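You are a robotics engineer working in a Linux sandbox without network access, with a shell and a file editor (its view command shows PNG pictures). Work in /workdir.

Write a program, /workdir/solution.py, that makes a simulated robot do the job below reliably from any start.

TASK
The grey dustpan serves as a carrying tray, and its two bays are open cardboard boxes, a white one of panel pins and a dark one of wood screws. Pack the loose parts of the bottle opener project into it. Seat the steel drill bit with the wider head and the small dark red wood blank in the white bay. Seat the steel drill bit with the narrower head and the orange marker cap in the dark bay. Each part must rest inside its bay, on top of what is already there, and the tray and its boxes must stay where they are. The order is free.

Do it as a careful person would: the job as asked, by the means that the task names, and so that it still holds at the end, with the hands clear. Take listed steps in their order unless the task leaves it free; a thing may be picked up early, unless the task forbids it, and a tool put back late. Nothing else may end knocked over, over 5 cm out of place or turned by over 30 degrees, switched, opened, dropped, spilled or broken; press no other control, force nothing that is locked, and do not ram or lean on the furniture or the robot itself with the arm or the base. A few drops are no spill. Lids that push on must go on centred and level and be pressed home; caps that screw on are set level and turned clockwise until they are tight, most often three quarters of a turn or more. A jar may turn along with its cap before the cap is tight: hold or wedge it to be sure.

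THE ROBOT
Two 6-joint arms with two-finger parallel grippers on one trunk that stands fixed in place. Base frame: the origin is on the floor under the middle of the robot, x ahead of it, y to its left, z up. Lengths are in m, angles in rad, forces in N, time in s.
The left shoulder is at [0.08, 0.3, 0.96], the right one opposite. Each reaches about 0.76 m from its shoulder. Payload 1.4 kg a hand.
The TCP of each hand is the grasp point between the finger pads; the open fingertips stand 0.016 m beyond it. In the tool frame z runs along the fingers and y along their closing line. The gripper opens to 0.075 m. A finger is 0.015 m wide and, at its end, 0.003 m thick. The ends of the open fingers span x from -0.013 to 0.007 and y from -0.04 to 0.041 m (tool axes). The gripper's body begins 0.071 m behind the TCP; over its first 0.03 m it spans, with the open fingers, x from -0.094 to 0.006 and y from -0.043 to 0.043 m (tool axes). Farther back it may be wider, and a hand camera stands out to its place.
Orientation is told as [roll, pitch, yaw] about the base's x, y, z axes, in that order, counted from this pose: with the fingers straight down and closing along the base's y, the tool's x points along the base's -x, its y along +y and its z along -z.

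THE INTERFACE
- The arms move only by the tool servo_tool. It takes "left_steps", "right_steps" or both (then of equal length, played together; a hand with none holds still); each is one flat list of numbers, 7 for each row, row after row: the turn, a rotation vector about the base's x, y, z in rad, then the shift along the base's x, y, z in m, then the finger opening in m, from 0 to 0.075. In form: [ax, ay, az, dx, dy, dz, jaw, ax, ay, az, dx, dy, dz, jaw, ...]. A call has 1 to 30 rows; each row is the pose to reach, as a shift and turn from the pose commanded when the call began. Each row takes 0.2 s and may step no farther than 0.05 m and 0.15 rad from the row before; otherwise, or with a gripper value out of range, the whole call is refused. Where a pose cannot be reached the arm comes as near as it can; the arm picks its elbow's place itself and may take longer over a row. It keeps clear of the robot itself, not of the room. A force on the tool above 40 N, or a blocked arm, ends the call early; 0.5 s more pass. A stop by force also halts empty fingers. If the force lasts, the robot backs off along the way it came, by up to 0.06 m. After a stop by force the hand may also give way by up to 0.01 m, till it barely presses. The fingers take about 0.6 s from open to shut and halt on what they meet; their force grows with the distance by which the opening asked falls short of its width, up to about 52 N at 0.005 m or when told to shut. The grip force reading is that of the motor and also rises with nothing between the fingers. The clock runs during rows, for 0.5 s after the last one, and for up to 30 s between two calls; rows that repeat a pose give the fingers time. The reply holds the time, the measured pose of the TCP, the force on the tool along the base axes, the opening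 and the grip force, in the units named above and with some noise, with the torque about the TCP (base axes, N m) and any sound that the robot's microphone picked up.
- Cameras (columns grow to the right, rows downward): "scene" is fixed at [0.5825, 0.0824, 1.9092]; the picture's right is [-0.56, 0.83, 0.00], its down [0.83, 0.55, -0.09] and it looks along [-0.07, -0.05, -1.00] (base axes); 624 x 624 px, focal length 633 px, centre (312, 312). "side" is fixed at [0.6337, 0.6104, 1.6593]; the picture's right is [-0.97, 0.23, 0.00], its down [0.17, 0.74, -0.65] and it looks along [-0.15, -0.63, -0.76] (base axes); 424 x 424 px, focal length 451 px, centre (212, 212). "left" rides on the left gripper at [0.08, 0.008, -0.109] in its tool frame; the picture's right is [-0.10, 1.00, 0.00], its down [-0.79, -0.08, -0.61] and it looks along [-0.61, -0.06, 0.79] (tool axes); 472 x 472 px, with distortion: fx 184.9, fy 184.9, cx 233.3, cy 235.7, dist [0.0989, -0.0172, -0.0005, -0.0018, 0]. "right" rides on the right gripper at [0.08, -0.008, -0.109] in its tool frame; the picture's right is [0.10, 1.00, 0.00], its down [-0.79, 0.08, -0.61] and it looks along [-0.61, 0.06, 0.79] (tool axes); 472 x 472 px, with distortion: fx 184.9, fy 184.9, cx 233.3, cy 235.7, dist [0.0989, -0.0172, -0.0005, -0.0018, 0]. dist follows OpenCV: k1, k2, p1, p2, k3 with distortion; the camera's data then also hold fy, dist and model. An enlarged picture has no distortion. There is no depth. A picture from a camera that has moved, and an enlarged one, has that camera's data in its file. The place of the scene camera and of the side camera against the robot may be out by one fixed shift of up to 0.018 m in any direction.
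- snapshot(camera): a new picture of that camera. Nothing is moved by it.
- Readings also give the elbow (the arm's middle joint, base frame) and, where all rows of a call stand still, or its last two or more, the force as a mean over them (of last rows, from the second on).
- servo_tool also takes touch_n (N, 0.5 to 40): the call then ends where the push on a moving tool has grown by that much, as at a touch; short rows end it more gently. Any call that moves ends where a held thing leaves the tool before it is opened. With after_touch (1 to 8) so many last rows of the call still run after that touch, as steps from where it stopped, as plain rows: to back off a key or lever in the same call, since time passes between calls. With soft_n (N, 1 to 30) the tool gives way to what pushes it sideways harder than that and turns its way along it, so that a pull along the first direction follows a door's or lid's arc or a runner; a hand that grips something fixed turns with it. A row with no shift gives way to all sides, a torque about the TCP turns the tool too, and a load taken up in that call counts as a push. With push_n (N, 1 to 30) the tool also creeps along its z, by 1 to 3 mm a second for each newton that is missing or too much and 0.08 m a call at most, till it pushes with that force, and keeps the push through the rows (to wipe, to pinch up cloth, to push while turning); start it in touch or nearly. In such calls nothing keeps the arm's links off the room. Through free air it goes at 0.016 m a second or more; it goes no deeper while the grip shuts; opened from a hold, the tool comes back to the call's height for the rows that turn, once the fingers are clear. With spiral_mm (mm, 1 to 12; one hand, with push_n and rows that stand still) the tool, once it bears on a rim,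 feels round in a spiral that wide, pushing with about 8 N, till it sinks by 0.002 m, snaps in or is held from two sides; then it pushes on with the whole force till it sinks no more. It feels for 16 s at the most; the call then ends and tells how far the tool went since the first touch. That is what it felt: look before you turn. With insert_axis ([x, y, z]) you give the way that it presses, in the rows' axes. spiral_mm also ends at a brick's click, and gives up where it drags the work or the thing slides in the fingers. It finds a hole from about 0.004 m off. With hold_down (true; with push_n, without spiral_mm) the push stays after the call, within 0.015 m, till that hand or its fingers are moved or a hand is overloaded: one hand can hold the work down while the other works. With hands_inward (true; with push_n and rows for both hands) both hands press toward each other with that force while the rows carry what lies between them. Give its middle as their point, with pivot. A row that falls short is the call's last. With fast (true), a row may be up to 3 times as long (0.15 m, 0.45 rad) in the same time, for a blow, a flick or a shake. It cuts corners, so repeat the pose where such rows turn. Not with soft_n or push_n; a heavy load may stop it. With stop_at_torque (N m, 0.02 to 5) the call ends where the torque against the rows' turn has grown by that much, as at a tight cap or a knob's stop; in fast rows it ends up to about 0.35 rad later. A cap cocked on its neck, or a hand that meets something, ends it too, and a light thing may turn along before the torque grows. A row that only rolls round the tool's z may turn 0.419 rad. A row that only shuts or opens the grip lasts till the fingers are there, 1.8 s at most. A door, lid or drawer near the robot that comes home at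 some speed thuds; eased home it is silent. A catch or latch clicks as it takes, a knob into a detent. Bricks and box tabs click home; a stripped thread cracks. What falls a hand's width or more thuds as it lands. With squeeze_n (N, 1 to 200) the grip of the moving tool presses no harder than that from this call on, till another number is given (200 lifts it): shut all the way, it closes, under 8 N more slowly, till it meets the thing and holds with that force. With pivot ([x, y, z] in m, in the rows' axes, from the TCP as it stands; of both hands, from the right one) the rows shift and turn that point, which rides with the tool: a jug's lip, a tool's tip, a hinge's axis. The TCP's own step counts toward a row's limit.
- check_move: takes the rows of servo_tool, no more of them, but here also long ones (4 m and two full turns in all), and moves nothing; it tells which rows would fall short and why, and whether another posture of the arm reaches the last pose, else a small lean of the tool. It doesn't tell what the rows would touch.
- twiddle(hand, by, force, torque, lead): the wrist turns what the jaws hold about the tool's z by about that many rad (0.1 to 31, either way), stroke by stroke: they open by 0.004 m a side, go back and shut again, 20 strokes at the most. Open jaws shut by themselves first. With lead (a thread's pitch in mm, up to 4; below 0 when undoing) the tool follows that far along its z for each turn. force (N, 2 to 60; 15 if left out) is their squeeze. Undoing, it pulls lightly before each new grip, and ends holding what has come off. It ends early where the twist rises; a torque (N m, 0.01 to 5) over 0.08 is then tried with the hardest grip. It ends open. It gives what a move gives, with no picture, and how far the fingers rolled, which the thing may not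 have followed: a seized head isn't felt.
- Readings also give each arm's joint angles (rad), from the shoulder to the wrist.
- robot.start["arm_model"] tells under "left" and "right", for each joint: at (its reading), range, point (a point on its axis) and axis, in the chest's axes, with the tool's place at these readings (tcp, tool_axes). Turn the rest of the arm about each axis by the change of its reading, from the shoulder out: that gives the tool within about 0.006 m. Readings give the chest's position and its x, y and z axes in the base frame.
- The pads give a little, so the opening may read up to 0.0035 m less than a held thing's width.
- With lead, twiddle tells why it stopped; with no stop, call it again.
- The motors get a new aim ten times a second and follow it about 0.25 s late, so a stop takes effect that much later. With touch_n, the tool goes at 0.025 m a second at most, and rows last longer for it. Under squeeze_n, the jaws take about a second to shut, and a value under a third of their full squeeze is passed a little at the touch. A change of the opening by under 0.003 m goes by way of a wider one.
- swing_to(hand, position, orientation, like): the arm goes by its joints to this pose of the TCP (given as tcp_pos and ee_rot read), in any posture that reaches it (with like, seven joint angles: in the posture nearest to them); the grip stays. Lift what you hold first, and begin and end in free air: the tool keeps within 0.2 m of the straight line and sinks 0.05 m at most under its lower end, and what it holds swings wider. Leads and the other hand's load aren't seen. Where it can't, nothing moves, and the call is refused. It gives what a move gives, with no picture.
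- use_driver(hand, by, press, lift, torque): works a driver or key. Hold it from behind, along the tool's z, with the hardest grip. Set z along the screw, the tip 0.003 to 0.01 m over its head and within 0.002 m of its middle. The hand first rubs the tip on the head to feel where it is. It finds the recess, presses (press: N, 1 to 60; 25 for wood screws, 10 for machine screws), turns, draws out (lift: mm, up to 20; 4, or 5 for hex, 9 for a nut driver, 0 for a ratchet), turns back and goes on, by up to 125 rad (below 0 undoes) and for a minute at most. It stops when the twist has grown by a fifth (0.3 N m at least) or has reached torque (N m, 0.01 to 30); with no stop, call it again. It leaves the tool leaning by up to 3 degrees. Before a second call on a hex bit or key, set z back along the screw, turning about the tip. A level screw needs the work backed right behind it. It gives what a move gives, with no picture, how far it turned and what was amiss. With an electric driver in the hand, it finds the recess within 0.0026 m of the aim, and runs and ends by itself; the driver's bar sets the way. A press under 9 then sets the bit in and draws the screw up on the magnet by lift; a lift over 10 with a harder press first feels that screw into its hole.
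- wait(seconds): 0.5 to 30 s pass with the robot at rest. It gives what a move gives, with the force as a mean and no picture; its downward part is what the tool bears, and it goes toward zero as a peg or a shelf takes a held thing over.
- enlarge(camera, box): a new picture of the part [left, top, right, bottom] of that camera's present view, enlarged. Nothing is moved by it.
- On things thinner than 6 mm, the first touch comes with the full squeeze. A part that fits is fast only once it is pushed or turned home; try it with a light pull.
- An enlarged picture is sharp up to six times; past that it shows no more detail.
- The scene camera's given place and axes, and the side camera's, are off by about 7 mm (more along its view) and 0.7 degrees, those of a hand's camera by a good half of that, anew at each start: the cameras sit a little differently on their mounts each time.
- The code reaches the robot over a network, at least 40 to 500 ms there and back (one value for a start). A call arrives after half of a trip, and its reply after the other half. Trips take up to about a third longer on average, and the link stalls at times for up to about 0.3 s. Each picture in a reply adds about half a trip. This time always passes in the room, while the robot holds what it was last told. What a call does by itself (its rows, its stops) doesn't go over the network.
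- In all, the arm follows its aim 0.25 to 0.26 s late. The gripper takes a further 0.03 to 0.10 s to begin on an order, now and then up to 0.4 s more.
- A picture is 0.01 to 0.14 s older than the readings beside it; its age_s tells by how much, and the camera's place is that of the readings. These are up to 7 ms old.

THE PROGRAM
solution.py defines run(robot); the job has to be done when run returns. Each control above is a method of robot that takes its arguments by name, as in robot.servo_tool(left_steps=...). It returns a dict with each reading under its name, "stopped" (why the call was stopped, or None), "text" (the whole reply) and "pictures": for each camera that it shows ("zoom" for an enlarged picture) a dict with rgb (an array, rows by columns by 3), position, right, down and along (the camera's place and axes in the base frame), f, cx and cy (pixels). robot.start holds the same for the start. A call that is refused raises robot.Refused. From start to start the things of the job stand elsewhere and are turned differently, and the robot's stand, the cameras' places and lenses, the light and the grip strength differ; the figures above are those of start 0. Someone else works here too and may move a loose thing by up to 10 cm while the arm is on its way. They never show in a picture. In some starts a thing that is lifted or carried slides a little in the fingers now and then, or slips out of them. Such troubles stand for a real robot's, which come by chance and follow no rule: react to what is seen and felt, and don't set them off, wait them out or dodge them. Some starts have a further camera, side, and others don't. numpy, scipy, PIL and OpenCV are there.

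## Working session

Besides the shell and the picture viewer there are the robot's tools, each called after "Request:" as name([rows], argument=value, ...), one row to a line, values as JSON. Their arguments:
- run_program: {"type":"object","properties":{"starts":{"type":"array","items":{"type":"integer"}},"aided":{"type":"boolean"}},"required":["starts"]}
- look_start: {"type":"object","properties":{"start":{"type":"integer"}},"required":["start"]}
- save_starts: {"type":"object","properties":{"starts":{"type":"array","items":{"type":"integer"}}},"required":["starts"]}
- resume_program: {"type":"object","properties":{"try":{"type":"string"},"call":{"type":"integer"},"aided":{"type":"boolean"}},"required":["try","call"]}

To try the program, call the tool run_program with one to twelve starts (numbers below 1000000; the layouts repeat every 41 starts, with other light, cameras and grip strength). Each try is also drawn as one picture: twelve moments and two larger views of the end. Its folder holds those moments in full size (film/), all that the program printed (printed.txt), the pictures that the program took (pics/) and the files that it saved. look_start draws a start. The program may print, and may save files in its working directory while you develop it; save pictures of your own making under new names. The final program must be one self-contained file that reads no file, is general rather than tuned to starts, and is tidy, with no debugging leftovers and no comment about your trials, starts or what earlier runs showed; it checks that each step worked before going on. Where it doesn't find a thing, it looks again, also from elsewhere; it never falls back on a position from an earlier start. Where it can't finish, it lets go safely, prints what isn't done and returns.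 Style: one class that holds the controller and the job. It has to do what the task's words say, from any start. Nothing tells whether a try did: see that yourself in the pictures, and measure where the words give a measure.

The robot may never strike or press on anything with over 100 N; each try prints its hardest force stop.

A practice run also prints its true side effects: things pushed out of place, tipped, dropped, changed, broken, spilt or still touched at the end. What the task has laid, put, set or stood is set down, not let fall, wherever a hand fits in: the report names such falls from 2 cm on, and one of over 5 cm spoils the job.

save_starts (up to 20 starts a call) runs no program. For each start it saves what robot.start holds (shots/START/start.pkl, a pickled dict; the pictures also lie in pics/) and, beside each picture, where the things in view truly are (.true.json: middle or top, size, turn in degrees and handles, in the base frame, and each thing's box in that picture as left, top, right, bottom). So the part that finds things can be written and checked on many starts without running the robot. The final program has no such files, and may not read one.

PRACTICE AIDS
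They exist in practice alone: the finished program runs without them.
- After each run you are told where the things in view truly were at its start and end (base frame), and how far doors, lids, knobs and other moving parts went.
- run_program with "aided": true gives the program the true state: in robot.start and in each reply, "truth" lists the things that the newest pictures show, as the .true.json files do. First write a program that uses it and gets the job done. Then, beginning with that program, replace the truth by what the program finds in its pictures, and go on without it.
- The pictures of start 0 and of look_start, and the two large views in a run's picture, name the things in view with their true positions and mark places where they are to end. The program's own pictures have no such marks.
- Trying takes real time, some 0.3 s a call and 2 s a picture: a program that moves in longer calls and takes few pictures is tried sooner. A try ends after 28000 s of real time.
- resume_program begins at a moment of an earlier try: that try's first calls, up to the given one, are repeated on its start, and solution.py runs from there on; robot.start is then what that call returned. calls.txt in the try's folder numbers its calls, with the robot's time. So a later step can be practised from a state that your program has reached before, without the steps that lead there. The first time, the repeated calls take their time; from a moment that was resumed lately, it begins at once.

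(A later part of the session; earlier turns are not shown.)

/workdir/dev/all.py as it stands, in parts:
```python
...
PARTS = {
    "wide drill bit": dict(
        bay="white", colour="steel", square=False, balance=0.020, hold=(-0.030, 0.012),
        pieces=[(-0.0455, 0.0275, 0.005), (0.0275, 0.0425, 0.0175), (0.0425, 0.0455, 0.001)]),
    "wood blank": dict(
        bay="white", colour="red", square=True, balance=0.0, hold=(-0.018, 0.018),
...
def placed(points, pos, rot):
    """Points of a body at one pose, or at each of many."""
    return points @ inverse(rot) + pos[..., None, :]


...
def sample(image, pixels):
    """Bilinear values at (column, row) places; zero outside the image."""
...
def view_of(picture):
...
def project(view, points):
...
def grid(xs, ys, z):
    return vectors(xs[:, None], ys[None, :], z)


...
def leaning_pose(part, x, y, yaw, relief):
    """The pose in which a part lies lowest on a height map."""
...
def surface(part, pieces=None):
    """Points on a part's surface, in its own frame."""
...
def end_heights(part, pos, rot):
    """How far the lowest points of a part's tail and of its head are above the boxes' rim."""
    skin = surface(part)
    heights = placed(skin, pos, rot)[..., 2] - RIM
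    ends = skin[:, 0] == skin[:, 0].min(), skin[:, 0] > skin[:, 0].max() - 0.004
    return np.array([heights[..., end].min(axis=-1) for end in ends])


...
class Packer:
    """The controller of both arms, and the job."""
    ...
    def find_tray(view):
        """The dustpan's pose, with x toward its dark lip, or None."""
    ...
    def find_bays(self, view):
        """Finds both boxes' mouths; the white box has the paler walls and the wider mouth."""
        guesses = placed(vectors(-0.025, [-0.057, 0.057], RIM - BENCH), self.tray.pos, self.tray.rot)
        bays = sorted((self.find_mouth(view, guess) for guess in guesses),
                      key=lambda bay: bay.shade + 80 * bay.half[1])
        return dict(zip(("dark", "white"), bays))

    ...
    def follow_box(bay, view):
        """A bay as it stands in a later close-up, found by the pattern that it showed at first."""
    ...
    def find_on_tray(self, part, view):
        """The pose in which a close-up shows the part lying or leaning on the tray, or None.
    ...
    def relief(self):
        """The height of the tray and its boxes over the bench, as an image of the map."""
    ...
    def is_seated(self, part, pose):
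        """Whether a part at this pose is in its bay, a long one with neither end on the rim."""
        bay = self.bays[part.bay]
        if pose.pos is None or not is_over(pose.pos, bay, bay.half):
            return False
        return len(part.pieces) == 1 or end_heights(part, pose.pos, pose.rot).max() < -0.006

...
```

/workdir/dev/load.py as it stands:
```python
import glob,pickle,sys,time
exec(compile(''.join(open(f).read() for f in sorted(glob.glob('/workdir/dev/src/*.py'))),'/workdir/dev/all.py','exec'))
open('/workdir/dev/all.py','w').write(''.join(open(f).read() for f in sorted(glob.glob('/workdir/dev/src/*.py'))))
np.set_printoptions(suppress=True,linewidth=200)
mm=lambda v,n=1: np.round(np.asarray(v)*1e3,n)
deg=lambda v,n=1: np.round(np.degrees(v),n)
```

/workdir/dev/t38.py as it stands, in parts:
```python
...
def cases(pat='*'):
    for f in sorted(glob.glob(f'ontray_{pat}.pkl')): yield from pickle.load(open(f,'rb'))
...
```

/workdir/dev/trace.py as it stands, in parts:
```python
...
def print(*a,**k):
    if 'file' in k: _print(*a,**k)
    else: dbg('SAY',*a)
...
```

View /workdir/dev/t.png

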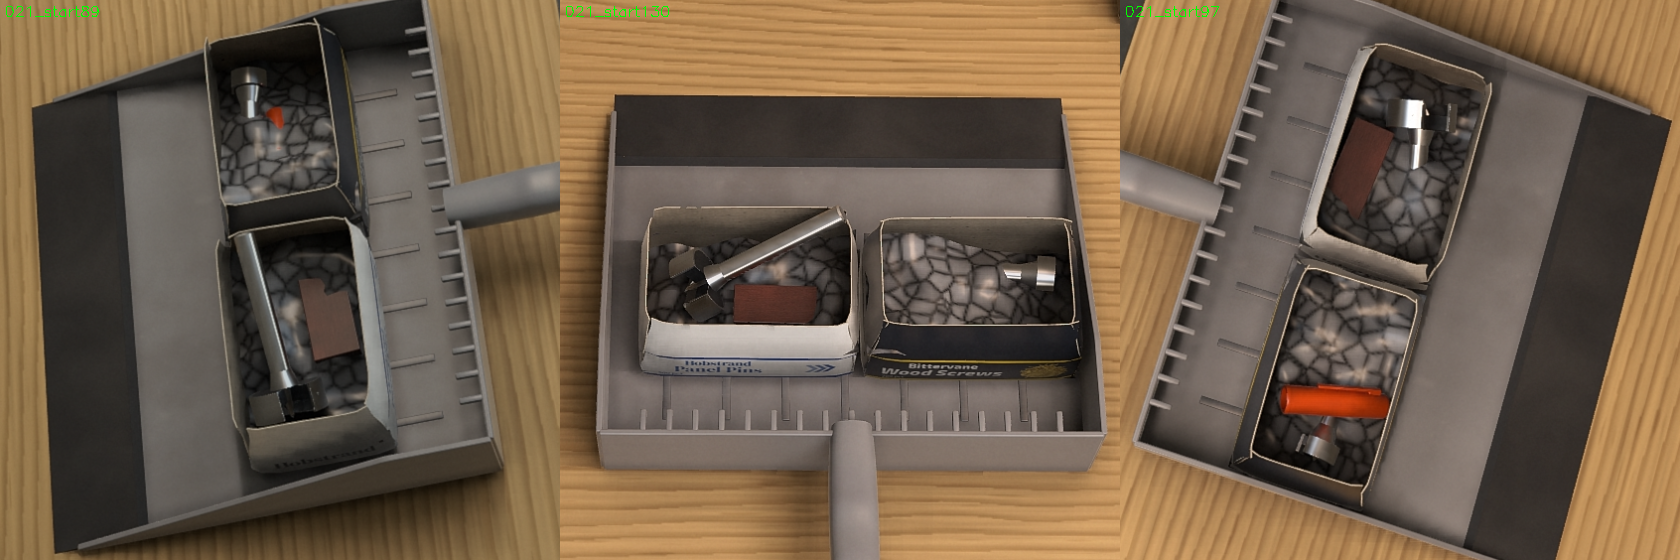

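```bash
cd /workdir/dev && python collect6.py 021 && cat > t39.py <<'E'
import load
from t38 import *
ims=[]; rest=[]; got={}
_s=load.search
def s2(*a): got['r']=_s(*a); got['L']=sys._getframe(1).f_locals.get('shown'); return got['r']
load.search=s2
for c in cases(*sys.argv[1:2]):
    v,b=view_of(c['after']),view_of(c['before']); P=Packer.__new__(Packer); P.tray=P.find_tray(view_of(c['whole'])); P.bays={}; P.bays=b.bays=P.find_bays(b); P.bays={n:P.follow_box(q,v) for n,q in P.bays.items()}
    part=Record(name=c['name'],tray_before=b,**PARTS[c['name']]); bay=P.bays[part.bay]; got.clear(); t=time.time(); P.find_on_tray(part,v); t=time.time()-t
    if not got: rest.append('-'); continue
    r=Record(score=-got['r'][1],shown=got['L']); r.pos,r.rot=leaning_pose(part,*got['r'][0],P.relief())
    s=P.is_seated(part,r); out=c['rel'][2]>.935 or np.any(np.abs(c['rel'][:2])>[.035,.05])
    if out or r.score>.42:
        print(c['tag'],c['name'][:4],'OUT' if out else 'in','%.2f'%r.score,s,mm(r.pos-bay.pos*[1,1,0]-c['rel'],0),90+deg(np.arcsin(r.rot[2,0]),0),c['tilt'],mm(end_heights(part,r.pos,r.rot),0))
        im=v.rgb[...,::-1]*1.4; uv=np.round(project(v,placed(surface(part),r.pos,r.rot))).astype(int).clip(0,623); im[uv[:,1],uv[:,0]]=(0,255,0)
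        uv=project(v,placed(grid(np.arange(-130,130)*.0006,np.arange(-80,80)*.0006,0),bay.pos,bay.rot))
        ims.append(np.vstack([sample(x,uv) for x in (im,r.shown[...,None]*np.ones(3)*255)]))
    else: rest.append('%s%.2f'%('s' if s else 'P',r.score))
print(' '.join(rest),'%.1fs'%t); cv2.imwrite('t.png',np.clip(np.hstack(ims[-11:]),0,255).astype('u1'))
E
python t39.py
```

```text
015/10 wide OUT 0.76 True [ -0.   2. -10.] 78.0 63 [-17. -48.]
015/19 narr in 0.42 True [-22.  -3.   0.] 93.0 94 [-47. -47.]
015/5 wide in 0.47 True [0. 3. 1.] 99.0 99 [-47. -45.]
015/6 narr in 0.42 False [ -3. -14.  34.] 42.0 94 [ 25. -44.]
016/43 wide in 0.43 True [-1.  3.  1.] 99.0 99 [-47. -45.]
016/53 wide in 0.44 True [-4.  3.  2.] 102.0 99 [-48. -42.]
016/53 narr in 0.54 True [-1. -4.  6.] 102.0 94 [-48. -34.]
016/57 wide in 0.42 True [-2.  2.  1.] 99.0 99 [-47. -45.]
017/53 wide in 0.44 True [-5.  6.  1.] 99.0 99 [-47. -45.]
018/42 wide OUT 0.67 False [-3.  4.  6.] 60.0 132 [  9. -46.]
018/42 narr OUT 0.66 False [-2.  5.  2.] 132.0 133 [-46.   9.]
018/46 wide OUT 0.68 False [-3.  3.  4.] 138.0 134 [-46.  11.]
018/46 narr OUT 1.00 False [ 64. -28. -27.] 99.0 133 [-53. -44.]
018/50 wide OUT 0.70 False [-1.  3.  4.] 138.0 134 [-46.  11.]
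018/50 narr OUT 0.68 False [-1.  1.  2.] 132.0 133 [-46.   9.]
021/130 wide OUT 0.94 True [-2.  4. -7.] 75.0 63 [-13. -47.]
021/130 narr in 0.45 True [-23.  -2.   0.] 93.0 94 [-47. -47.]
021/89 wide OUT 0.85 True [-2.  0. -8.] 75.0 63 [-13. -47.]
021/89 narr in 0.44 True [-5.  0.  4.] 99.0 94 [-48. -39.]
021/94 wide OUT 0.97 False [-0.  2. -2.] 66.0 60 [  1. -46.]
021/94 narr in 0.47 True [ 3. -4.  2.] 96.0 94 [-48. -44.]
021/99 wide in 0.58 True [-4.  3.  2.] 102.0 99 [-48. -42.]
s0.36 s0.32 s0.42 s0.35 s0.23 s0.40 s0.33 s0.35 s0.34 P0.21 P0.35 s0.36 s0.33 s0.29 s0.38 s0.38 s0.01 s0.14 s0.32 s0.03 s0.41 s0.21 P0.39 s0.33 P0.34 s0.28 P0.14 s0.32 s0.39 P0.24 0.8s
```

View /workdir/dev/t.png

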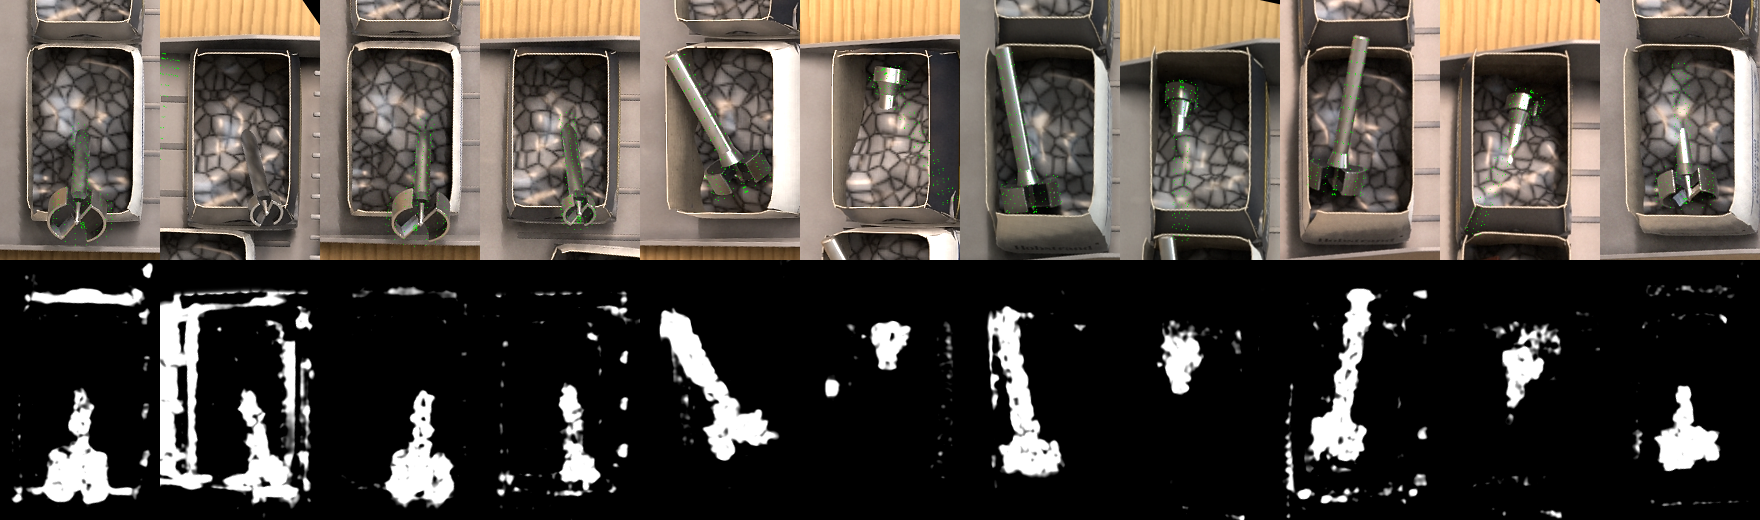

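```bash
cd /workdir && ls dev dev/src && wc -l dev/src/*.py && cat dev/src/a_head.py dev/src/b_arm.py
```

```text
dev:
all.py
cases_014_start0.pkl
cases_014_start1.pkl
cases_014_start3.pkl
cases_014_start7.pkl
cases_015_start10.pkl
cases_015_start15.pkl
cases_015_start19.pkl
cases_015_start5.pkl
cases_015_start6.pkl
cases_015_start9.pkl
collect.py
collect2.py
collect3.py
collect4.py
collect5.py
collect6.py
collect7.py
e1.py
e2.py
e3.py
e4.py
e5.py
ed.py
fa.py
fake.py
faults.py
g1.py
g2.py
g3.py
g4.py
g5.py
g6.py
g7.py
g8.py
g9.py
grips_017_start49.pkl
grips_017_start53.pkl
grips_017_start59.pkl
grips_019_start82.pkl
grips_019_start83.pkl
grips_019_start84.pkl
grips_019_start85.pkl
grips_019_start86.pkl
grips_019_start87.pkl
grips_019_start88.pkl
grips_019_start89.pkl
grips_019_start90.pkl
grips_019_start91.pkl
held_014_start0.pkl
held_014_start1.pkl
held_014_start3.pkl
held_014_start7.pkl
held_015_start10.pkl
held_015_start15.pkl
held_015_start19.pkl
held_015_start5.pkl
held_015_start6.pkl
held_015_start9.pkl
held_016_start43.pkl
held_016_start45.pkl
held_016_start49.pkl
held_016_start52.pkl
held_016_start53.pkl
held_016_start54.pkl
held_016_start57.pkl
held_016_start58.pkl
kin.py
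lay.py
load.py
loc2.pkl
loc3.pkl
loc4.pkl
m0.png
m1.png
m2.png
mk.sh
mont.py
ontray_015_start10.pkl
ontray_015_start15.pkl
ontray_015_start19.pkl
ontray_015_start5.pkl
ontray_015_start6.pkl
ontray_015_start9.pkl
ontray_016_start43.pkl
ontray_016_start45.pkl
ontray_016_start49.pkl
ontray_016_start52.pkl
ontray_016_start53.pkl
ontray_016_start54.pkl
ontray_016_start57.pkl
ontray_016_start58.pkl
ontray_017_start49.pkl
ontray_017_start53.pkl
ontray_017_start59.pkl
ontray_018_start42.pkl
ontray_018_start46.pkl
ontray_018_start50.pkl
ontray_021_start130.pkl
ontray_021_start89.pkl
ontray_021_start94.pkl
ontray_021_start96.pkl
ontray_021_start97.pkl
ontray_021_start99.pkl
p1.py
p2.py
peek.py
plans_017_start49.pkl
plans_017_start53.pkl
plans_017_start59.pkl
rec.py
replay.py
rest_014_start0.pkl
rest_014_start1.pkl
rest_014_start3.pkl
rest_014_start7.pkl
rest_015_start10.pkl
rest_015_start15.pkl
rest_015_start19.pkl
rest_015_start5.pkl
rest_015_start6.pkl
rest_015_start9.pkl
rest_016_start43.pkl
rest_016_start45.pkl
rest_016_start49.pkl
rest_016_start52.pkl
rest_016_start53.pkl
rest_016_start54.pkl
rest_016_start57.pkl
rest_016_start58.pkl
scenes_014_start0.pkl
scenes_014_start1.pkl
scenes_014_start3.pkl
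scenes_014_start7.pkl
scenes_015_start10.pkl
scenes_015_start15.pkl
scenes_015_start19.pkl
scenes_015_start5.pkl
scenes_015_start6.pkl
scenes_015_start9.pkl
scenes_016_start43.pkl
scenes_016_start45.pkl
scenes_016_start49.pkl
scenes_016_start52.pkl
scenes_016_start53.pkl
scenes_016_start54.pkl
scenes_016_start57.pkl
scenes_016_start58.pkl
seg.pkl
show.py
show2.py
show3.py
sight_014_start0.pkl
sight_014_start1.pkl
sight_014_start3.pkl
sight_014_start7.pkl
sight_015_start10.pkl
sight_015_start15.pkl
sight_015_start19.pkl
sight_015_start5.pkl
sight_015_start6.pkl
sight_015_start9.pkl
sizes_017_start49.pkl
sizes_017_start53.pkl
sizes_017_start59.pkl
src
src_016
sum.sh
summ.py
t.png
t1.py
t10.py
t11.py
t12.py
t13.py
t14.py
t15.py
t16.py
t17.py
t18.py
t19.py
t2.py
t20.py
t21.py
t22.py
t23.py
t24.py
t25.py
t26.py
t27.py
t28.py
t29.py
t3.py
t30.py
t31.py
t32.py
t33.py
t34.py
t35.py
t36.py
t37.py
t38.py
t39.py
t4.py
t40.py
t41.py
t42.py
t43.py
t44.py
t45.py
t46.py
t47.py
t48.py
t49.py
t5.py
t6.py
t7.py
t8.py
t9.py
t_a.png
t_mark.png
t_narr.png
t_wide.png
t_wood.png
tile.py
tr.py
trace.py
vis.py
x1.py
x2.py

dev/src:
a_head.py
b_arm.py
c_sight.py
d_scene.py
e_plan.py
f_job.py
  487 dev/src/a_head.py
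  164 dev/src/b_arm.py
  203 dev/src/c_sight.py
  318 dev/src/d_scene.py
  189 dev/src/e_plan.py
  235 dev/src/f_job.py
 1596 total
"""Packs two drill bits, a wood blank and a marker cap into the two boxes in the dustpan.

The scene camera gives a map of the bench: its wood grain, the tray, the bays and the parts.
Each hand finds its true pose on that map by matching the grain in its own camera. Grasp and
release are planned together against a height map, and every step is checked before the next.
Lengths are in m, angles in rad; a pose is a position and a rotation matrix.
"""
from functools import partial
from types import SimpleNamespace as Record

import cv2
import numpy as np
from scipy import ndimage
from scipy.spatial.transform import Rotation

X, Y, Z = np.eye(3)
DOWN = np.diag([-1.0, 1.0, -1.0])
HANDS = {"left": 1, "right": -1}
JAW_OPEN = 0.075
LET_GO = 0.006
EMPTY = 0.004
FINGERTIP = 0.016
PINCH = np.array([-0.002, 0.0, 0.008])

# Joints, in order: heading, shoulder, elbow bend, wrist pitch, wrist swing, roll.
SHOULDER_OUT, UPPER_ARM, FOREARM, WRIST = 0.020, 0.264, 0.2523, 0.074
FOREARM_KINK = 0.24
WRIST_TO_TCP = np.array([0.044, 0.0, 0.166])
RAISE = np.array([0.0, -1.0, 0.0, 0.0, 0.0, 0.0])
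JOINT_LOW = np.array([-1.5, -0.6, 0.24, -1.5, -1.5, -2.03])
JOINT_HIGH = np.array([1.5, 2.0, 2.6, 1.49, 1.5, 2.03])
JOINT_RESERVE = np.array([0.1, 0.1, 0.15, 0.07, 0.2, 0.08])
JOINT_DOUBT = np.array([0.005, 0.006, 0.006, 0.025, 0.025, 0.06])
HEADING_PLAY = 0.0022
STEERING = [0, 1, 3]

BENCH = 0.900
RIM = BENCH + 0.055
FILL = BENCH + 0.007
TRAY_HALF = np.array([0.109, 0.122])
BOX_HALF = np.array([0.056, 0.036])
BOTTOM_HALF = np.array([0.053, 0.031])
CARD = 0.0014
MAP_ORIGIN = np.array([0.15, -0.80])
MAP_SIZE = np.array([0.90, 1.60])
MAP_MIDDLE = np.r_[MAP_ORIGIN + MAP_SIZE / 2, BENCH]
MAP_DOUBT = np.array([0.018, 0.018, 0.006, 0.008, 0.008, 0.012, 0.015])
GRAIN_CELL = 0.0005
RELIEF_CELL = 0.001

# A part lies along its own x, head forward; a piece is (from, to, half width).
PARTS = {
    "wide drill bit": dict(
        bay="white", colour="steel", square=False, balance=0.020, hold=(-0.030, 0.012),
        pieces=[(-0.0455, 0.0275, 0.005), (0.0275, 0.0425, 0.0175), (0.0425, 0.0455, 0.001)]),
    "wood blank": dict(
        bay="white", colour="red", square=True, balance=0.0, hold=(-0.018, 0.018),
        pieces=[(-0.028, 0.028, 0.0108)]),
    "narrow drill bit": dict(
        bay="dark", colour="steel", square=False, balance=0.005, hold=(-0.030, 0.015),
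        pieces=[(-0.0455, 0.0330, 0.005), (0.0330, 0.0425, 0.010), (0.0425, 0.0455, 0.001)]),
    "marker cap": dict(
        bay="dark", colour="orange", square=False, balance=0.0, hold=(-0.016, 0.016),
        pieces=[(-0.026, 0.026, 0.0068)]),
}


def rotation(vector):
    vector = np.asarray(vector, float)
    return Rotation.from_rotvec(vector.reshape(-1, 3)).as_matrix().reshape(*vector.shape, 3)


def about(axis, angle):
    return rotation(np.multiply.outer(angle, axis))


def turn_between(start, end):
    return Rotation.from_matrix(end @ inverse(start)).as_rotvec()


def heading_of(rot):
    return np.arctan2(rot[1, 0], rot[0, 0])


def inverse(rot):
    return np.swapaxes(rot, -1, -2)


def turned(rot, vector):
    return (rot @ np.asarray(vector)[..., None])[..., 0]


def placed(points, pos, rot):
    """Points of a body at one pose, or at each of many."""
    return points @ inverse(rot) + pos[..., None, :]


def length(vector):
    return np.linalg.norm(vector, axis=-1)


def dot(a, b):
    return (a * b).sum(axis=-1, keepdims=True)


def unit(vector):
    return vector / np.maximum(length(vector), 1e-9)[..., None]


def vectors(*parts):
    return np.stack(np.broadcast_arrays(*parts), axis=-1).astype(float)


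def polyline(corners, step):
    corners = np.asarray(corners, float)
    return np.vstack([np.linspace(a, b, int(length(b - a) / step) + 1, endpoint=False)
                      for a, b in zip(corners, corners[1:])])


def over(value, limit):
    return np.maximum(value - limit, 0.0)


def ramp(value, low, high):
    return np.clip((value - low) / (high - low), 0.0, 1.0)


def scatter(shift, turn):
    """The covariance of a pose that is uncertain by this much."""
    return np.diag(np.repeat([shift, turn], 3) ** 2)


def blur(image, sigma):
    return cv2.GaussianBlur(image.astype(np.float32), (0, 0), sigma)


def disc(radius):
    return cv2.getStructuringElement(cv2.MORPH_ELLIPSE, (2 * int(round(radius)) + 1,) * 2)


def blobs(mask, radius):
    """Outlines of those parts of a mask that have room for a disc of this radius."""
    mask = cv2.morphologyEx(mask.astype(np.uint8), cv2.MORPH_OPEN, disc(radius))
    return cv2.findContours(mask, cv2.RETR_EXTERNAL, cv2.CHAIN_APPROX_SIMPLE)[0]


def paint(mask, pixels):
    """Fills the hull of these places in a mask."""
    cv2.fillConvexPoly(mask, cv2.convexHull(np.round(pixels).astype(np.int32)), 1)


def sample(image, pixels):
    """Bilinear values at (column, row) places; zero outside the image."""
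    flat = np.clip(pixels, -9, 30000).reshape(-1, 2).astype(np.float32)
    padded = np.pad(flat, ((0, 1024 - len(flat) % 1024), (0, 0))).reshape(-1, 1024, 2)
    values = cv2.remap(np.asarray(image, np.float32), padded, None, cv2.INTER_LINEAR)
    values = values.reshape(-1, *image.shape[2:])[:len(flat)]
    return values.reshape(pixels.shape[:-1] + image.shape[2:])


def search(cost, seeds, spread, size=300, rounds=10):
    """Least of cost, which rates many parameter rows at once, by a shrinking random search."""
    rng = np.random.default_rng(0)
    best = np.atleast_2d(np.asarray(seeds, float))
    costs = cost(best)
    for scale in np.geomspace(1.0, 0.03, rounds):
        a, b, c = best[rng.integers(len(best), size=(3, size))]
        trial = a + rng.normal(size=a.shape) * spread * scale
        trial += (b - c) * rng.choice([0.0, 0.6], (size, 1)) * (scale < 1.0)
        best, costs = np.vstack([best, trial]), np.r_[costs, cost(trial)]
        keep = np.argsort(costs)[:size // 10]
        best, costs = best[keep], costs[keep]
    return best[0], costs[0]


def view_of(picture):
    axes = np.array([picture["right"], picture["down"], picture["along"]]).T
    return Record(pos=np.array(picture["position"], float),
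                  rot=Rotation.from_matrix(axes).as_matrix(),
                  focal=np.array([picture["f"], picture.get("fy", picture["f"])]),
                  centre=np.array([picture["cx"], picture["cy"]]) - 0.5,
                  dist=picture.get("dist"), rgb=np.asarray(picture["rgb"], np.float32),
                  hidden=np.zeros(picture["rgb"].shape[:2], np.uint8))


def project(view, points):
    local = (points - view.pos) @ view.rot
    depth = np.maximum(local[..., 2], 1e-4)
    x, y = np.clip(local[..., 0] / depth, -3, 3), np.clip(local[..., 1] / depth, -3, 3)
    if view.dist is not None:
        k1, k2, p1, p2, k3 = view.dist
        r = np.minimum(x * x + y * y, 3.0)
        gain = 1 + r * (k1 + r * (k2 + r * k3))
        x, y = (x * gain + 2 * p1 * x * y + p2 * (r + 2 * x * x),
                y * gain + p1 * (r + 2 * y * y) + 2 * p2 * x * y)
    return view.centre + view.focal * vectors(x, y)


def rays_at(view, pixels):
    """The directions in which an enlarged picture shows these places."""
    flat = (pixels - view.centre) / view.focal
    return unit(vectors(flat[..., 0], flat[..., 1], 1)) @ view.rot.T


def to_level(eye, rays, level=BENCH):
    """Rays from the eye, stretched down to a level."""
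    return rays * ((level - eye[2]) / np.minimum(rays[..., 2], -1e-4))[..., None]


def grid(xs, ys, z):
    return vectors(xs[:, None], ys[None, :], z)


def map_grid(cell, z):
    xs, ys = (o + cell * np.arange(round(s / cell)) for o, s in zip(MAP_ORIGIN, MAP_SIZE))
    return grid(xs, ys, z)


def map_pixels(points, cell):
    return ((points[..., :2] - MAP_ORIGIN) / cell)[..., ::-1]


def brightness(rgb):
    return np.log(rgb.mean(axis=-1) + 8)


def colours(rgb):
    """How well each pixel fits each material, 0 to 1, judged against the tint of the wood."""
    tints = np.log(blur(rgb, 1.0) + 4) @ np.float32([[1, 0, 1], [-1, 1, 0], [0, -1, 0]])
    wooden = (tints[..., 1] > 0.25) & (tints[..., 0] > 0.08) & (tints[..., 0] < 0.5)
    usual = np.median(tints[wooden], axis=0) if wooden.mean() > 0.03 else [0.25, 0.42, 5.1]
    red, yellow, light = np.moveaxis(tints - usual, -1, 0)
    reddish = ramp(red - 0.6 * yellow, 0.11, 0.21)
    vivid = ramp(red + np.maximum(light / 2, -0.2), 0.22, 0.32)
    return {"wood": ramp(red, 0.22, 0.12) * ramp(red, -0.16, -0.10) * ramp(yellow, -0.20, -0.10),
            "steel": (1 - reddish) * ramp(yellow, -0.04, -0.18),
            "red": reddish * (1 - vivid),
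            "orange": reddish * vivid,
            "bright": ramp(light, -1.1, -0.2)}


def grain(rgb, mask, cell):
    """The wood's fine pattern within the mask, free of light and shade."""
    mask = mask.astype(np.float32)

    def mean(values, radius):
        return blur(values * mask, radius / cell) / np.maximum(blur(mask, radius / cell), 1e-3)

    level = brightness(rgb)
    detail = (mean(level, 0.0006) - mean(level, 0.003)) * mask
    return detail / np.sqrt(mean(detail ** 2, 0.008) + 0.012 ** 2)


def pattern_around(view, pos, rot, half):
    """The fine pattern that a picture shows on a level rectangle."""
    xs, ys = (GRAIN_CELL * np.arange(-count, count + 1) for count in half // GRAIN_CELL)
    level = brightness(sample(view.rgb, project(view, placed(grid(xs, ys, 0), pos, rot))))
    return np.tanh(5 * (blur(level, 0.8) - blur(level, 4)))


def changes(rgb, before):
    """How far the fine pattern differs, 0 to 1, from an earlier picture's, but for small shifts."""
    levels = (brightness(blur(each, 0.8)) for each in (rgb, before))
    now, then = (level - blur(level, 2.5) for level in levels)
    least, matched = np.inf, then
    for shift in np.ndindex(9, 9):
        shifted = np.roll(then, np.subtract(shift, 4), (0, 1))
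        misfit = cv2.blur(np.minimum(np.abs(now - shifted), 0.1), (41, 41))
        least, matched = np.minimum(least, misfit), np.where(misfit < least, shifted, matched)
    strength = blur(now ** 2 + matched ** 2, 2) + 0.03 ** 2
    return ramp(blur((now - matched) ** 2, 2) / strength, 0.25, 0.6)


def edge_field(rgb):
    """Each pixel's edge direction, doubled so that it doesn't matter which side is darker."""
    down, right = np.gradient(np.log(blur(rgb, 0.9) + 12), axis=(0, 1))
    doubled = ((right + 1j * down) ** 2).sum(axis=-1)
    return vectors(doubled.real, doubled.imag) / (np.abs(doubled)[..., None] + 0.006)


def resting_pose(part, x, y, yaw, floor=BENCH):
    """The pose in which a part lies on a level floor."""
    tail, _, thin = part.pieces[0]
    neck, _, thick = max(part.pieces, key=lambda piece: piece[2])
    pitch = (thick - thin) / max(neck - tail, 1e-3)
    return vectors(x, y, floor + thin - tail * pitch), about(Z, yaw) @ about(Y, -pitch)


def settled(part, pose):
    """The pose in which a part lies on the boxes' fill, straight below this one."""
    return resting_pose(part, *pose.pos[:2], heading_of(pose.rot), FILL)


def leaning_pose(part, x, y, yaw, relief):
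    """The pose in which a part lies lowest on a height map."""
    along, thick = np.vstack([vectors(np.linspace(start, end, int((end - start) / 0.005) + 2), half)
                              for start, end, half in part.pieces]).T
    pos = vectors(x, y, BENCH)
    rot = about(Z, yaw)[..., None, :, :] @ about(Y, np.radians(np.arange(-48, 49, 3)))
< truncated lines 547-610 >
...s = pos[:, None], rot[:, None, :, 0]
    side = unit(np.cross(axis, pos - eye))
    arc = np.linspace(-1.1, 1.1, 14)[:, None]
    points, normals = [], []
    for index, (start, end, half) in enumerate(part.pieces[:2]):
        along = np.linspace(start + 0.002, end - 0.002, 6 if index else 16)[:, None]
        for sign, face in ((-1, start), (1, end)):
            points.append(pos + along * axis + sign * half * side)
            normals.append(sign * side + 0 * along)
            if index == 0 and sign > 0 and len(part.pieces) > 1:
                continue
            ahead, top = np.cross(unit(pos + face * axis - eye), side), np.cross(axis, side)
            slant = dot(top, ahead)
            angles = arc[np.abs(arc[:, 0]) > 0.55 * (index and sign < 0)]
            across, out = np.sin(angles) * side, sign * np.cos(angles)
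            points.append(pos + face * axis + half * (across + out * np.sign(slant) * top))
            normals.append(unit(np.abs(slant) * across + out * ahead))
    points, normals = np.concatenate(points, axis=1), np.concatenate(normals, axis=1)
    return points, normals, np.ones(points.shape[:2])


def outline(part, pos, rot, eye):
    """Points on a part's edges at many poses, their outward normals, and which are its outline."""
    return (box_outline if part.square else round_outline)(part, pos, rot, eye)


def finger_section(z):
    """Least and greatest x of a finger, and its thickness, at this z of the tool."""
    return (np.interp(z, [-0.056, -0.050, -0.038, FINGERTIP], [-0.094, -0.090, -0.058, -0.004]),
            0.0065,
            np.interp(z, [-0.060, -0.0135, FINGERTIP], [0.0285, 0.0081, 0.00285]))


def gripper_points(opening):
    """Points on the edges of the fingers, the gripper's body and its camera, in the tool frame."""
    z = np.r_[np.arange(FINGERTIP, -0.04, -0.004), -0.044, -0.050, -0.056]
    back, front, thick = finger_section(z)
    edges = (front, 0), (front, thick), (back, 0), (back, thick * (1 + 0.4 * ramp(z, 0, -0.055)))
    points = [vectors(x, side * (opening / 2 + y), z) for side in (-1, 1) for x, y in edges]
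    rails = polyline([[0.009, 0.05, 0], [-0.097, 0.05, 0], [-0.097, -0.05, 0], [0.009, -0.05, 0],
                      [0.009, 0.05, 0]], 0.015)
    motor = about(Z, np.arange(10) * np.pi / 5) @ (0.033 * X) - WRIST_TO_TCP[0] * X
    camera = np.array([[0.073, 0, -0.122], [0.087, 0, -0.137], [0.102, 0, -0.122],
                       [0.089, 0, -0.107], [0.040, 0, -0.120]])
    return np.vstack(points + [rails - Z * depth for depth in (0.060, 0.087)]
                     + [motor - Z * depth for depth in (0.140, 0.190)]
                     + [camera + Y * y for y in (-0.022, 0.0, 0.022)])


def pose_for(hand, joints):
    heading, shoulder, bend, pitch, swing, roll = np.moveaxis(joints, -1, 0)
    forearm = shoulder + bend
    tilt = forearm + FOREARM_KINK + pitch - np.pi
    out, up = (UPPER_ARM * wave(shoulder) + FOREARM * wave(forearm) - WRIST * wave(tilt)
               for wave in (np.sin, np.cos))
    rot = about(Z, heading) @ about(Y, tilt) @ about(X, swing) @ about(Z, roll) @ DOWN
    wrist = hand.base + turned(about(Z, heading), vectors(SHOULDER_OUT + out, 0, up))
    return wrist + rot @ WRIST_TO_TCP, rot


def joints_for(hand, pos, rot):
    """The joints for a pose; where it is out of reach, the bend is negative."""
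    wrist = pos - rot @ WRIST_TO_TCP - hand.base
    heading = np.arctan2(wrist[..., 1], wrist[..., 0])
    local = about(Z, -heading) @ rot @ DOWN
    tilt = np.arctan2(local[..., 0, 2], local[..., 2, 2])
    out = length(wrist[..., :2]) - SHOULDER_OUT + WRIST * np.sin(tilt)
    up = wrist[..., 2] + WRIST * np.cos(tilt)
    cosine = (out ** 2 + up ** 2 - UPPER_ARM ** 2 - FOREARM ** 2) / (2 * UPPER_ARM * FOREARM)
    bend = np.arccos(np.clip(cosine, -1, 1))
    shoulder = np.arctan2(out, up) - np.arctan2(FOREARM * np.sin(bend),
                                                UPPER_ARM + FOREARM * np.cos(bend))
    return vectors(heading, shoulder, bend - np.sqrt(2 * over(cosine, 1)),
                   tilt + np.pi - shoulder - bend - FOREARM_KINK,
                   -np.arcsin(np.clip(local[..., 1, 2], -1, 1)),
                   np.arctan2(local[..., 1, 0], local[..., 1, 1]))


def jacobian(hand, joints):
    pos, rot = pose_for(hand, joints)
    nudged_pos, nudged_rot = pose_for(hand, joints + 1e-4 * np.eye(6))
    return np.c_[nudged_pos - pos, turn_between(rot, nudged_rot)].T / 1e-4


def joints_near(hand, pos, rot):
    """Joints within their range that hold the TCP at a place; the tool leans where it must."""
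    joints = np.clip(joints_for(hand, pos, rot), JOINT_LOW, JOINT_HIGH)
    for _ in range(4):
        rates = jacobian(hand, joints)[:3, STEERING]
        joints[STEERING] += np.linalg.solve(rates, pos - pose_for(hand, joints)[0])
        joints = np.clip(joints, JOINT_LOW, JOINT_HIGH)
    return joints


def strain(joints):
    """How much of its reserve the worst joint uses; over 1 is beyond its range."""
    return 1 - (np.minimum(joints - JOINT_LOW, JOINT_HIGH - joints) / JOINT_RESERVE).min(axis=-1)


def raised(hand, joints, height):
    """The joints with the tool lifted by the shoulder alone, which is all but straight up."""
    lever = length((pose_for(hand, joints)[0] - hand.base)[..., :2]) - SHOULDER_OUT
    return joints + np.multiply.outer(height / lever, RAISE)


def block(frame, low, high):
    """A solid between two corners, given in the frame of a body."""
    low, high = np.asarray(low, float), np.asarray(high, float)
    return Record(pos=frame.pos + frame.rot @ (low + high) / 2, rot=frame.rot,
                  half=np.abs(high - low) / 2)


def clearance(points, blocks, enough=0.03):
    """The signed distance of each point from the nearest block, up to what is enough."""
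    room = np.full(points.shape[:-1], enough).ravel()
    flat = points.reshape(-1, 3).T
    index = np.flatnonzero(flat[2] < RIM + 0.03 + enough)
    flat = np.ascontiguousarray(flat[:, index])
    for solid in blocks:
        beyond = np.abs(solid.rot.T @ flat - (solid.pos @ solid.rot)[:, None]) - solid.half[:, None]
        near = np.flatnonzero(beyond.max(axis=0) < enough)
        beyond = beyond[:, near]
        distance = length(over(beyond, 0).T) + np.minimum(beyond.max(axis=0), 0)
        room[index[near]] = np.minimum(room[index[near]], distance)
    return room.reshape(points.shape[:-1])


class Packer:
    """The controller of both arms, and the job."""

    def __init__(self, robot):
        self.robot = robot
        self.hands = [Record(name=name, side=side, jaw=JAW_OPEN, heading=0.0, bias=np.zeros(6),
                             load=None) for name, side in HANDS.items()]
        for hand in self.hands:
            pivot, shoulder = np.array(robot.start["arm_model"][hand.name]["point"][:2])
            hand.base = np.r_[pivot[:2], shoulder[2]] + robot.start["chest position"]
            self.read(hand, robot.start)
            view = view_of(robot.start["pictures"][hand.name])
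            hand.aim = hand.joints
            hand.eye = (view.pos - hand.pos) @ hand.rot
            hand.eye_rot = hand.rot.T @ view.rot
        self.parts = [Record(name=name, pos=None, seated=False, tries=0, tray_before=None, **facts)
                      for name, facts in PARTS.items()]
        self.tray = None
        self.bays = {}
        self.clutter = []
        self.sightings = []
        self.map_error = np.zeros(len(MAP_DOUBT))
        self.grain_count = np.zeros(np.round(MAP_SIZE / GRAIN_CELL).astype(int), np.float32)
        self.grain_map = np.zeros((*self.grain_count.shape, 4), np.float32)

    # ------------------------------------------------------------------ moving

    @staticmethod
    def read(hand, reply):
        """Takes in the readings; the heading trails its motor by the play in its gears."""
        hand.pos = np.array(reply[f"{hand.name}_tcp_pos"])
        hand.rot = Rotation.from_euler("xyz", reply[f"{hand.name}_ee_rot"]).as_matrix() @ DOWN
        hand.joints = joints_for(hand, hand.pos, hand.rot)
        hand.joints[0] += np.clip(hand.heading - hand.joints[0], -HEADING_PLAY, HEADING_PLAY)
        hand.heading = hand.joints[0]
        hand.width = reply[f"{hand.name}_gripper_width"]

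    def servo(self, hand, aims):
        """One call with a row for each set of joints; False if it was cut short."""
        start = pose_for(hand, hand.aim)
        pos, rot = pose_for(hand, aims)
        rows = np.c_[turn_between(start[1], rot), pos - start[0], np.full(len(aims), hand.jaw)]
        reply = self.robot.servo_tool(**{f"{hand.name}_steps": rows.ravel().tolist()})
        self.read(hand, reply)
        whole = not reply["stopped"] and not any("out of reach" in key for key in reply)
        hand.aim = aims[-1] if whole else hand.joints
        return whole

    def follow(self, hand, waypoints, pace=1.0):
        """Leads the joints smoothly through the waypoints; False if that was cut short."""
        waypoints = np.clip(np.atleast_2d(waypoints), JOINT_LOW, JOINT_HIGH)
        path = np.vstack([polyline([hand.aim, *waypoints], 0.01), waypoints[-1]])
        pos, rot = pose_for(hand, path)
        steps = np.maximum(length(np.diff(pos, axis=0)) / 0.025,
                           length(turn_between(rot[:-1], rot[1:])) / 0.09)
        progress = np.r_[0, np.cumsum(steps + 1e-9)] / pace
        eased = np.sin(np.linspace(0, np.pi / 2, int(progress[-1]) + 2)[1:]) ** 2 * progress[-1]
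        aims = np.array([np.interp(eased, progress, joint) for joint in path.T]).T
        return all(self.servo(hand, aims[first:first + 30]) for first in range(0, len(aims), 30))

    def steer(self, hand, pos, under=0.001, up=Z, pressing=False):
        """Leads the soft joints on, down a line to a place on the map or until something is met.

        Heading and wrist pitch, which have the least friction, correct sideways; the shoulder
        lowers, and raises only a tool that is well too low. Gives how far it falls short.
        """
        for _ in range(20):
            miss = pos - self.estimate(hand, hand.joints).pos
            aside = miss + up * over(-miss[2], 0.0)
            lead = self.lead(hand)
            leeway = [0.001, under] + 0.3 * over(np.r_[length(lead[:2]), lead[2]], 0.008)
            lower = miss[2] < -leeway[1]
            there = length(aside[:2]) < leeway[0] and not lower and miss[2] < 0.006
            if there or self.is_blocked(hand):
                break
            rise = max(0.8 * miss[2] - 0.001, -0.012) if lower else over(miss[2], 0.003)
            rise *= rise > 0 or length(aside[:2]) < 0.003
            rates = jacobian(hand, hand.joints)[:3, STEERING]
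            aim = hand.aim.copy()
            aim[STEERING] += np.linalg.solve(rates, [*aside[:2], 0.0] + rise * up)
            if not self.follow(hand, hand.joints + np.clip(aim - hand.joints, -0.07, 0.07), 0.2):
                break
        short = length(pos - self.estimate(hand, hand.joints).pos)
        if self.is_blocked(hand) and not pressing:
            self.follow(hand, hand.joints + 0.3 * (hand.aim - hand.joints), 0.2)
        return short

    @staticmethod
    def lead(hand):
        """The shift from the tool's aim to where it is; that grows as it presses on something."""
        return hand.pos - pose_for(hand, hand.aim)[0]

    def is_blocked(self, hand):
        return self.lead(hand)[2] > 0.019 or length(self.lead(hand)[:2]) > 0.017

    def glide(self, hand, shift):
        """Shifts the aim slowly along a straight line; the shoulder alone does the lifting."""
        pos, rot = pose_for(hand, hand.aim)
        line = [raised(hand, joints_near(hand, pos + step * [1, 1, 0], rot), step[2])
                for step in np.linspace(shift / 8, shift, 8)]
        return self.follow(hand, line, 0.2)

    def hover(self, hand, target, height):
        """Comes down to this height over the target's pose on the map."""
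        goal = raised(hand, self.joints_to(hand, target), height)
        return self.follow(hand, [raised(hand, goal, 0.015), goal], 0.5)

    def lift(self, hand, height):
        return self.follow(hand, raised(hand, hand.aim, height + max(self.lead(hand)[2], 0)), 0.3)

    def set_jaw(self, hand, opening):
        hand.jaw = float(np.clip(opening, 0.0, JAW_OPEN))
        self.servo(hand, np.tile(hand.aim, (3, 1)))

    @staticmethod
    def bulk(hand):
        """Points on the gripper and on what it holds, in the tool's frame."""
        load = [placed(surface(hand.load), *hand.load.grip)] if hand.load else []
        return np.vstack([gripper_points(max(hand.jaw, hand.width)), *load])

    def depth(self, hand, tool):
        """How far the hand or its load reaches below the boxes' rim at this pose."""
        return RIM - placed(self.bulk(hand), tool.pos, tool.rot)[:, 2].min()

    def travel(self, hand, goal):
        """Goes to the goal by the joints, raised wherever something is in the way."""
        require(strain(goal) < 1.3, "that is out of the arm's reach")
        path = np.linspace(hand.aim, np.clip(goal, JOINT_LOW, JOINT_HIGH), 25)
        points, blocks = self.bulk(hand), self.obstacles(hand.load)
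        heights = np.zeros(len(path))
        for _ in range(30):
            pos, rot = pose_for(hand, raised(hand, path, heights) + hand.bias)
            room = clearance(placed(points, pos + self.map_shift(pos), rot), blocks)
            heights += 0.005 * (room.min(axis=1) < 0.027)
        heights = ndimage.uniform_filter1d(ndimage.maximum_filter1d(heights, 7), 5)
        require(self.follow(hand, [*raised(hand, path, heights), goal]), "the move was cut short")

    def stance(self, hand, pos, roll):
        """The joints that hold the TCP at a place, with the fingers as steep as is easy."""
        heading = np.arctan2(*(pos - hand.base)[1::-1])
        tilts = np.radians(np.arange(15, 70, 5))
        rot = about(Z, heading) @ about(Y, -tilts) @ about(Z, roll) @ DOWN
        joints = joints_for(hand, np.asarray(pos), rot)
        return joints[np.argmin(over(strain(joints), -1.0))]

    def park(self, hand):
        """Lifts the hand clear and takes it out of the scene camera's view of the bench."""
        goal = self.stance(hand, hand.base + [0.22, hand.side * 0.08, 0.05], 0.0)
        if np.allclose(hand.aim, goal, atol=1e-4):
            return
        if self.sightings:
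            self.lift(hand, over(self.depth(hand, self.estimate(hand, hand.joints)), -0.02))
        self.travel(hand, goal)

    def lookouts(self, hand):
        """Joints from which the hand's camera overlooks its side of the bench."""
        spots = [self.tray.pos + [x, hand.side * y, 0.11]
                 for x, y in ((-0.06, 0.24), (0.0, 0.38), (0.07, 0.16))]
        stances = [self.stance(hand, spot, roll * hand.side)
                   for spot in spots for roll in (1.3, 0.0, -1.3)]
        return [joints for joints in stances if strain(joints) < 0.9]
```

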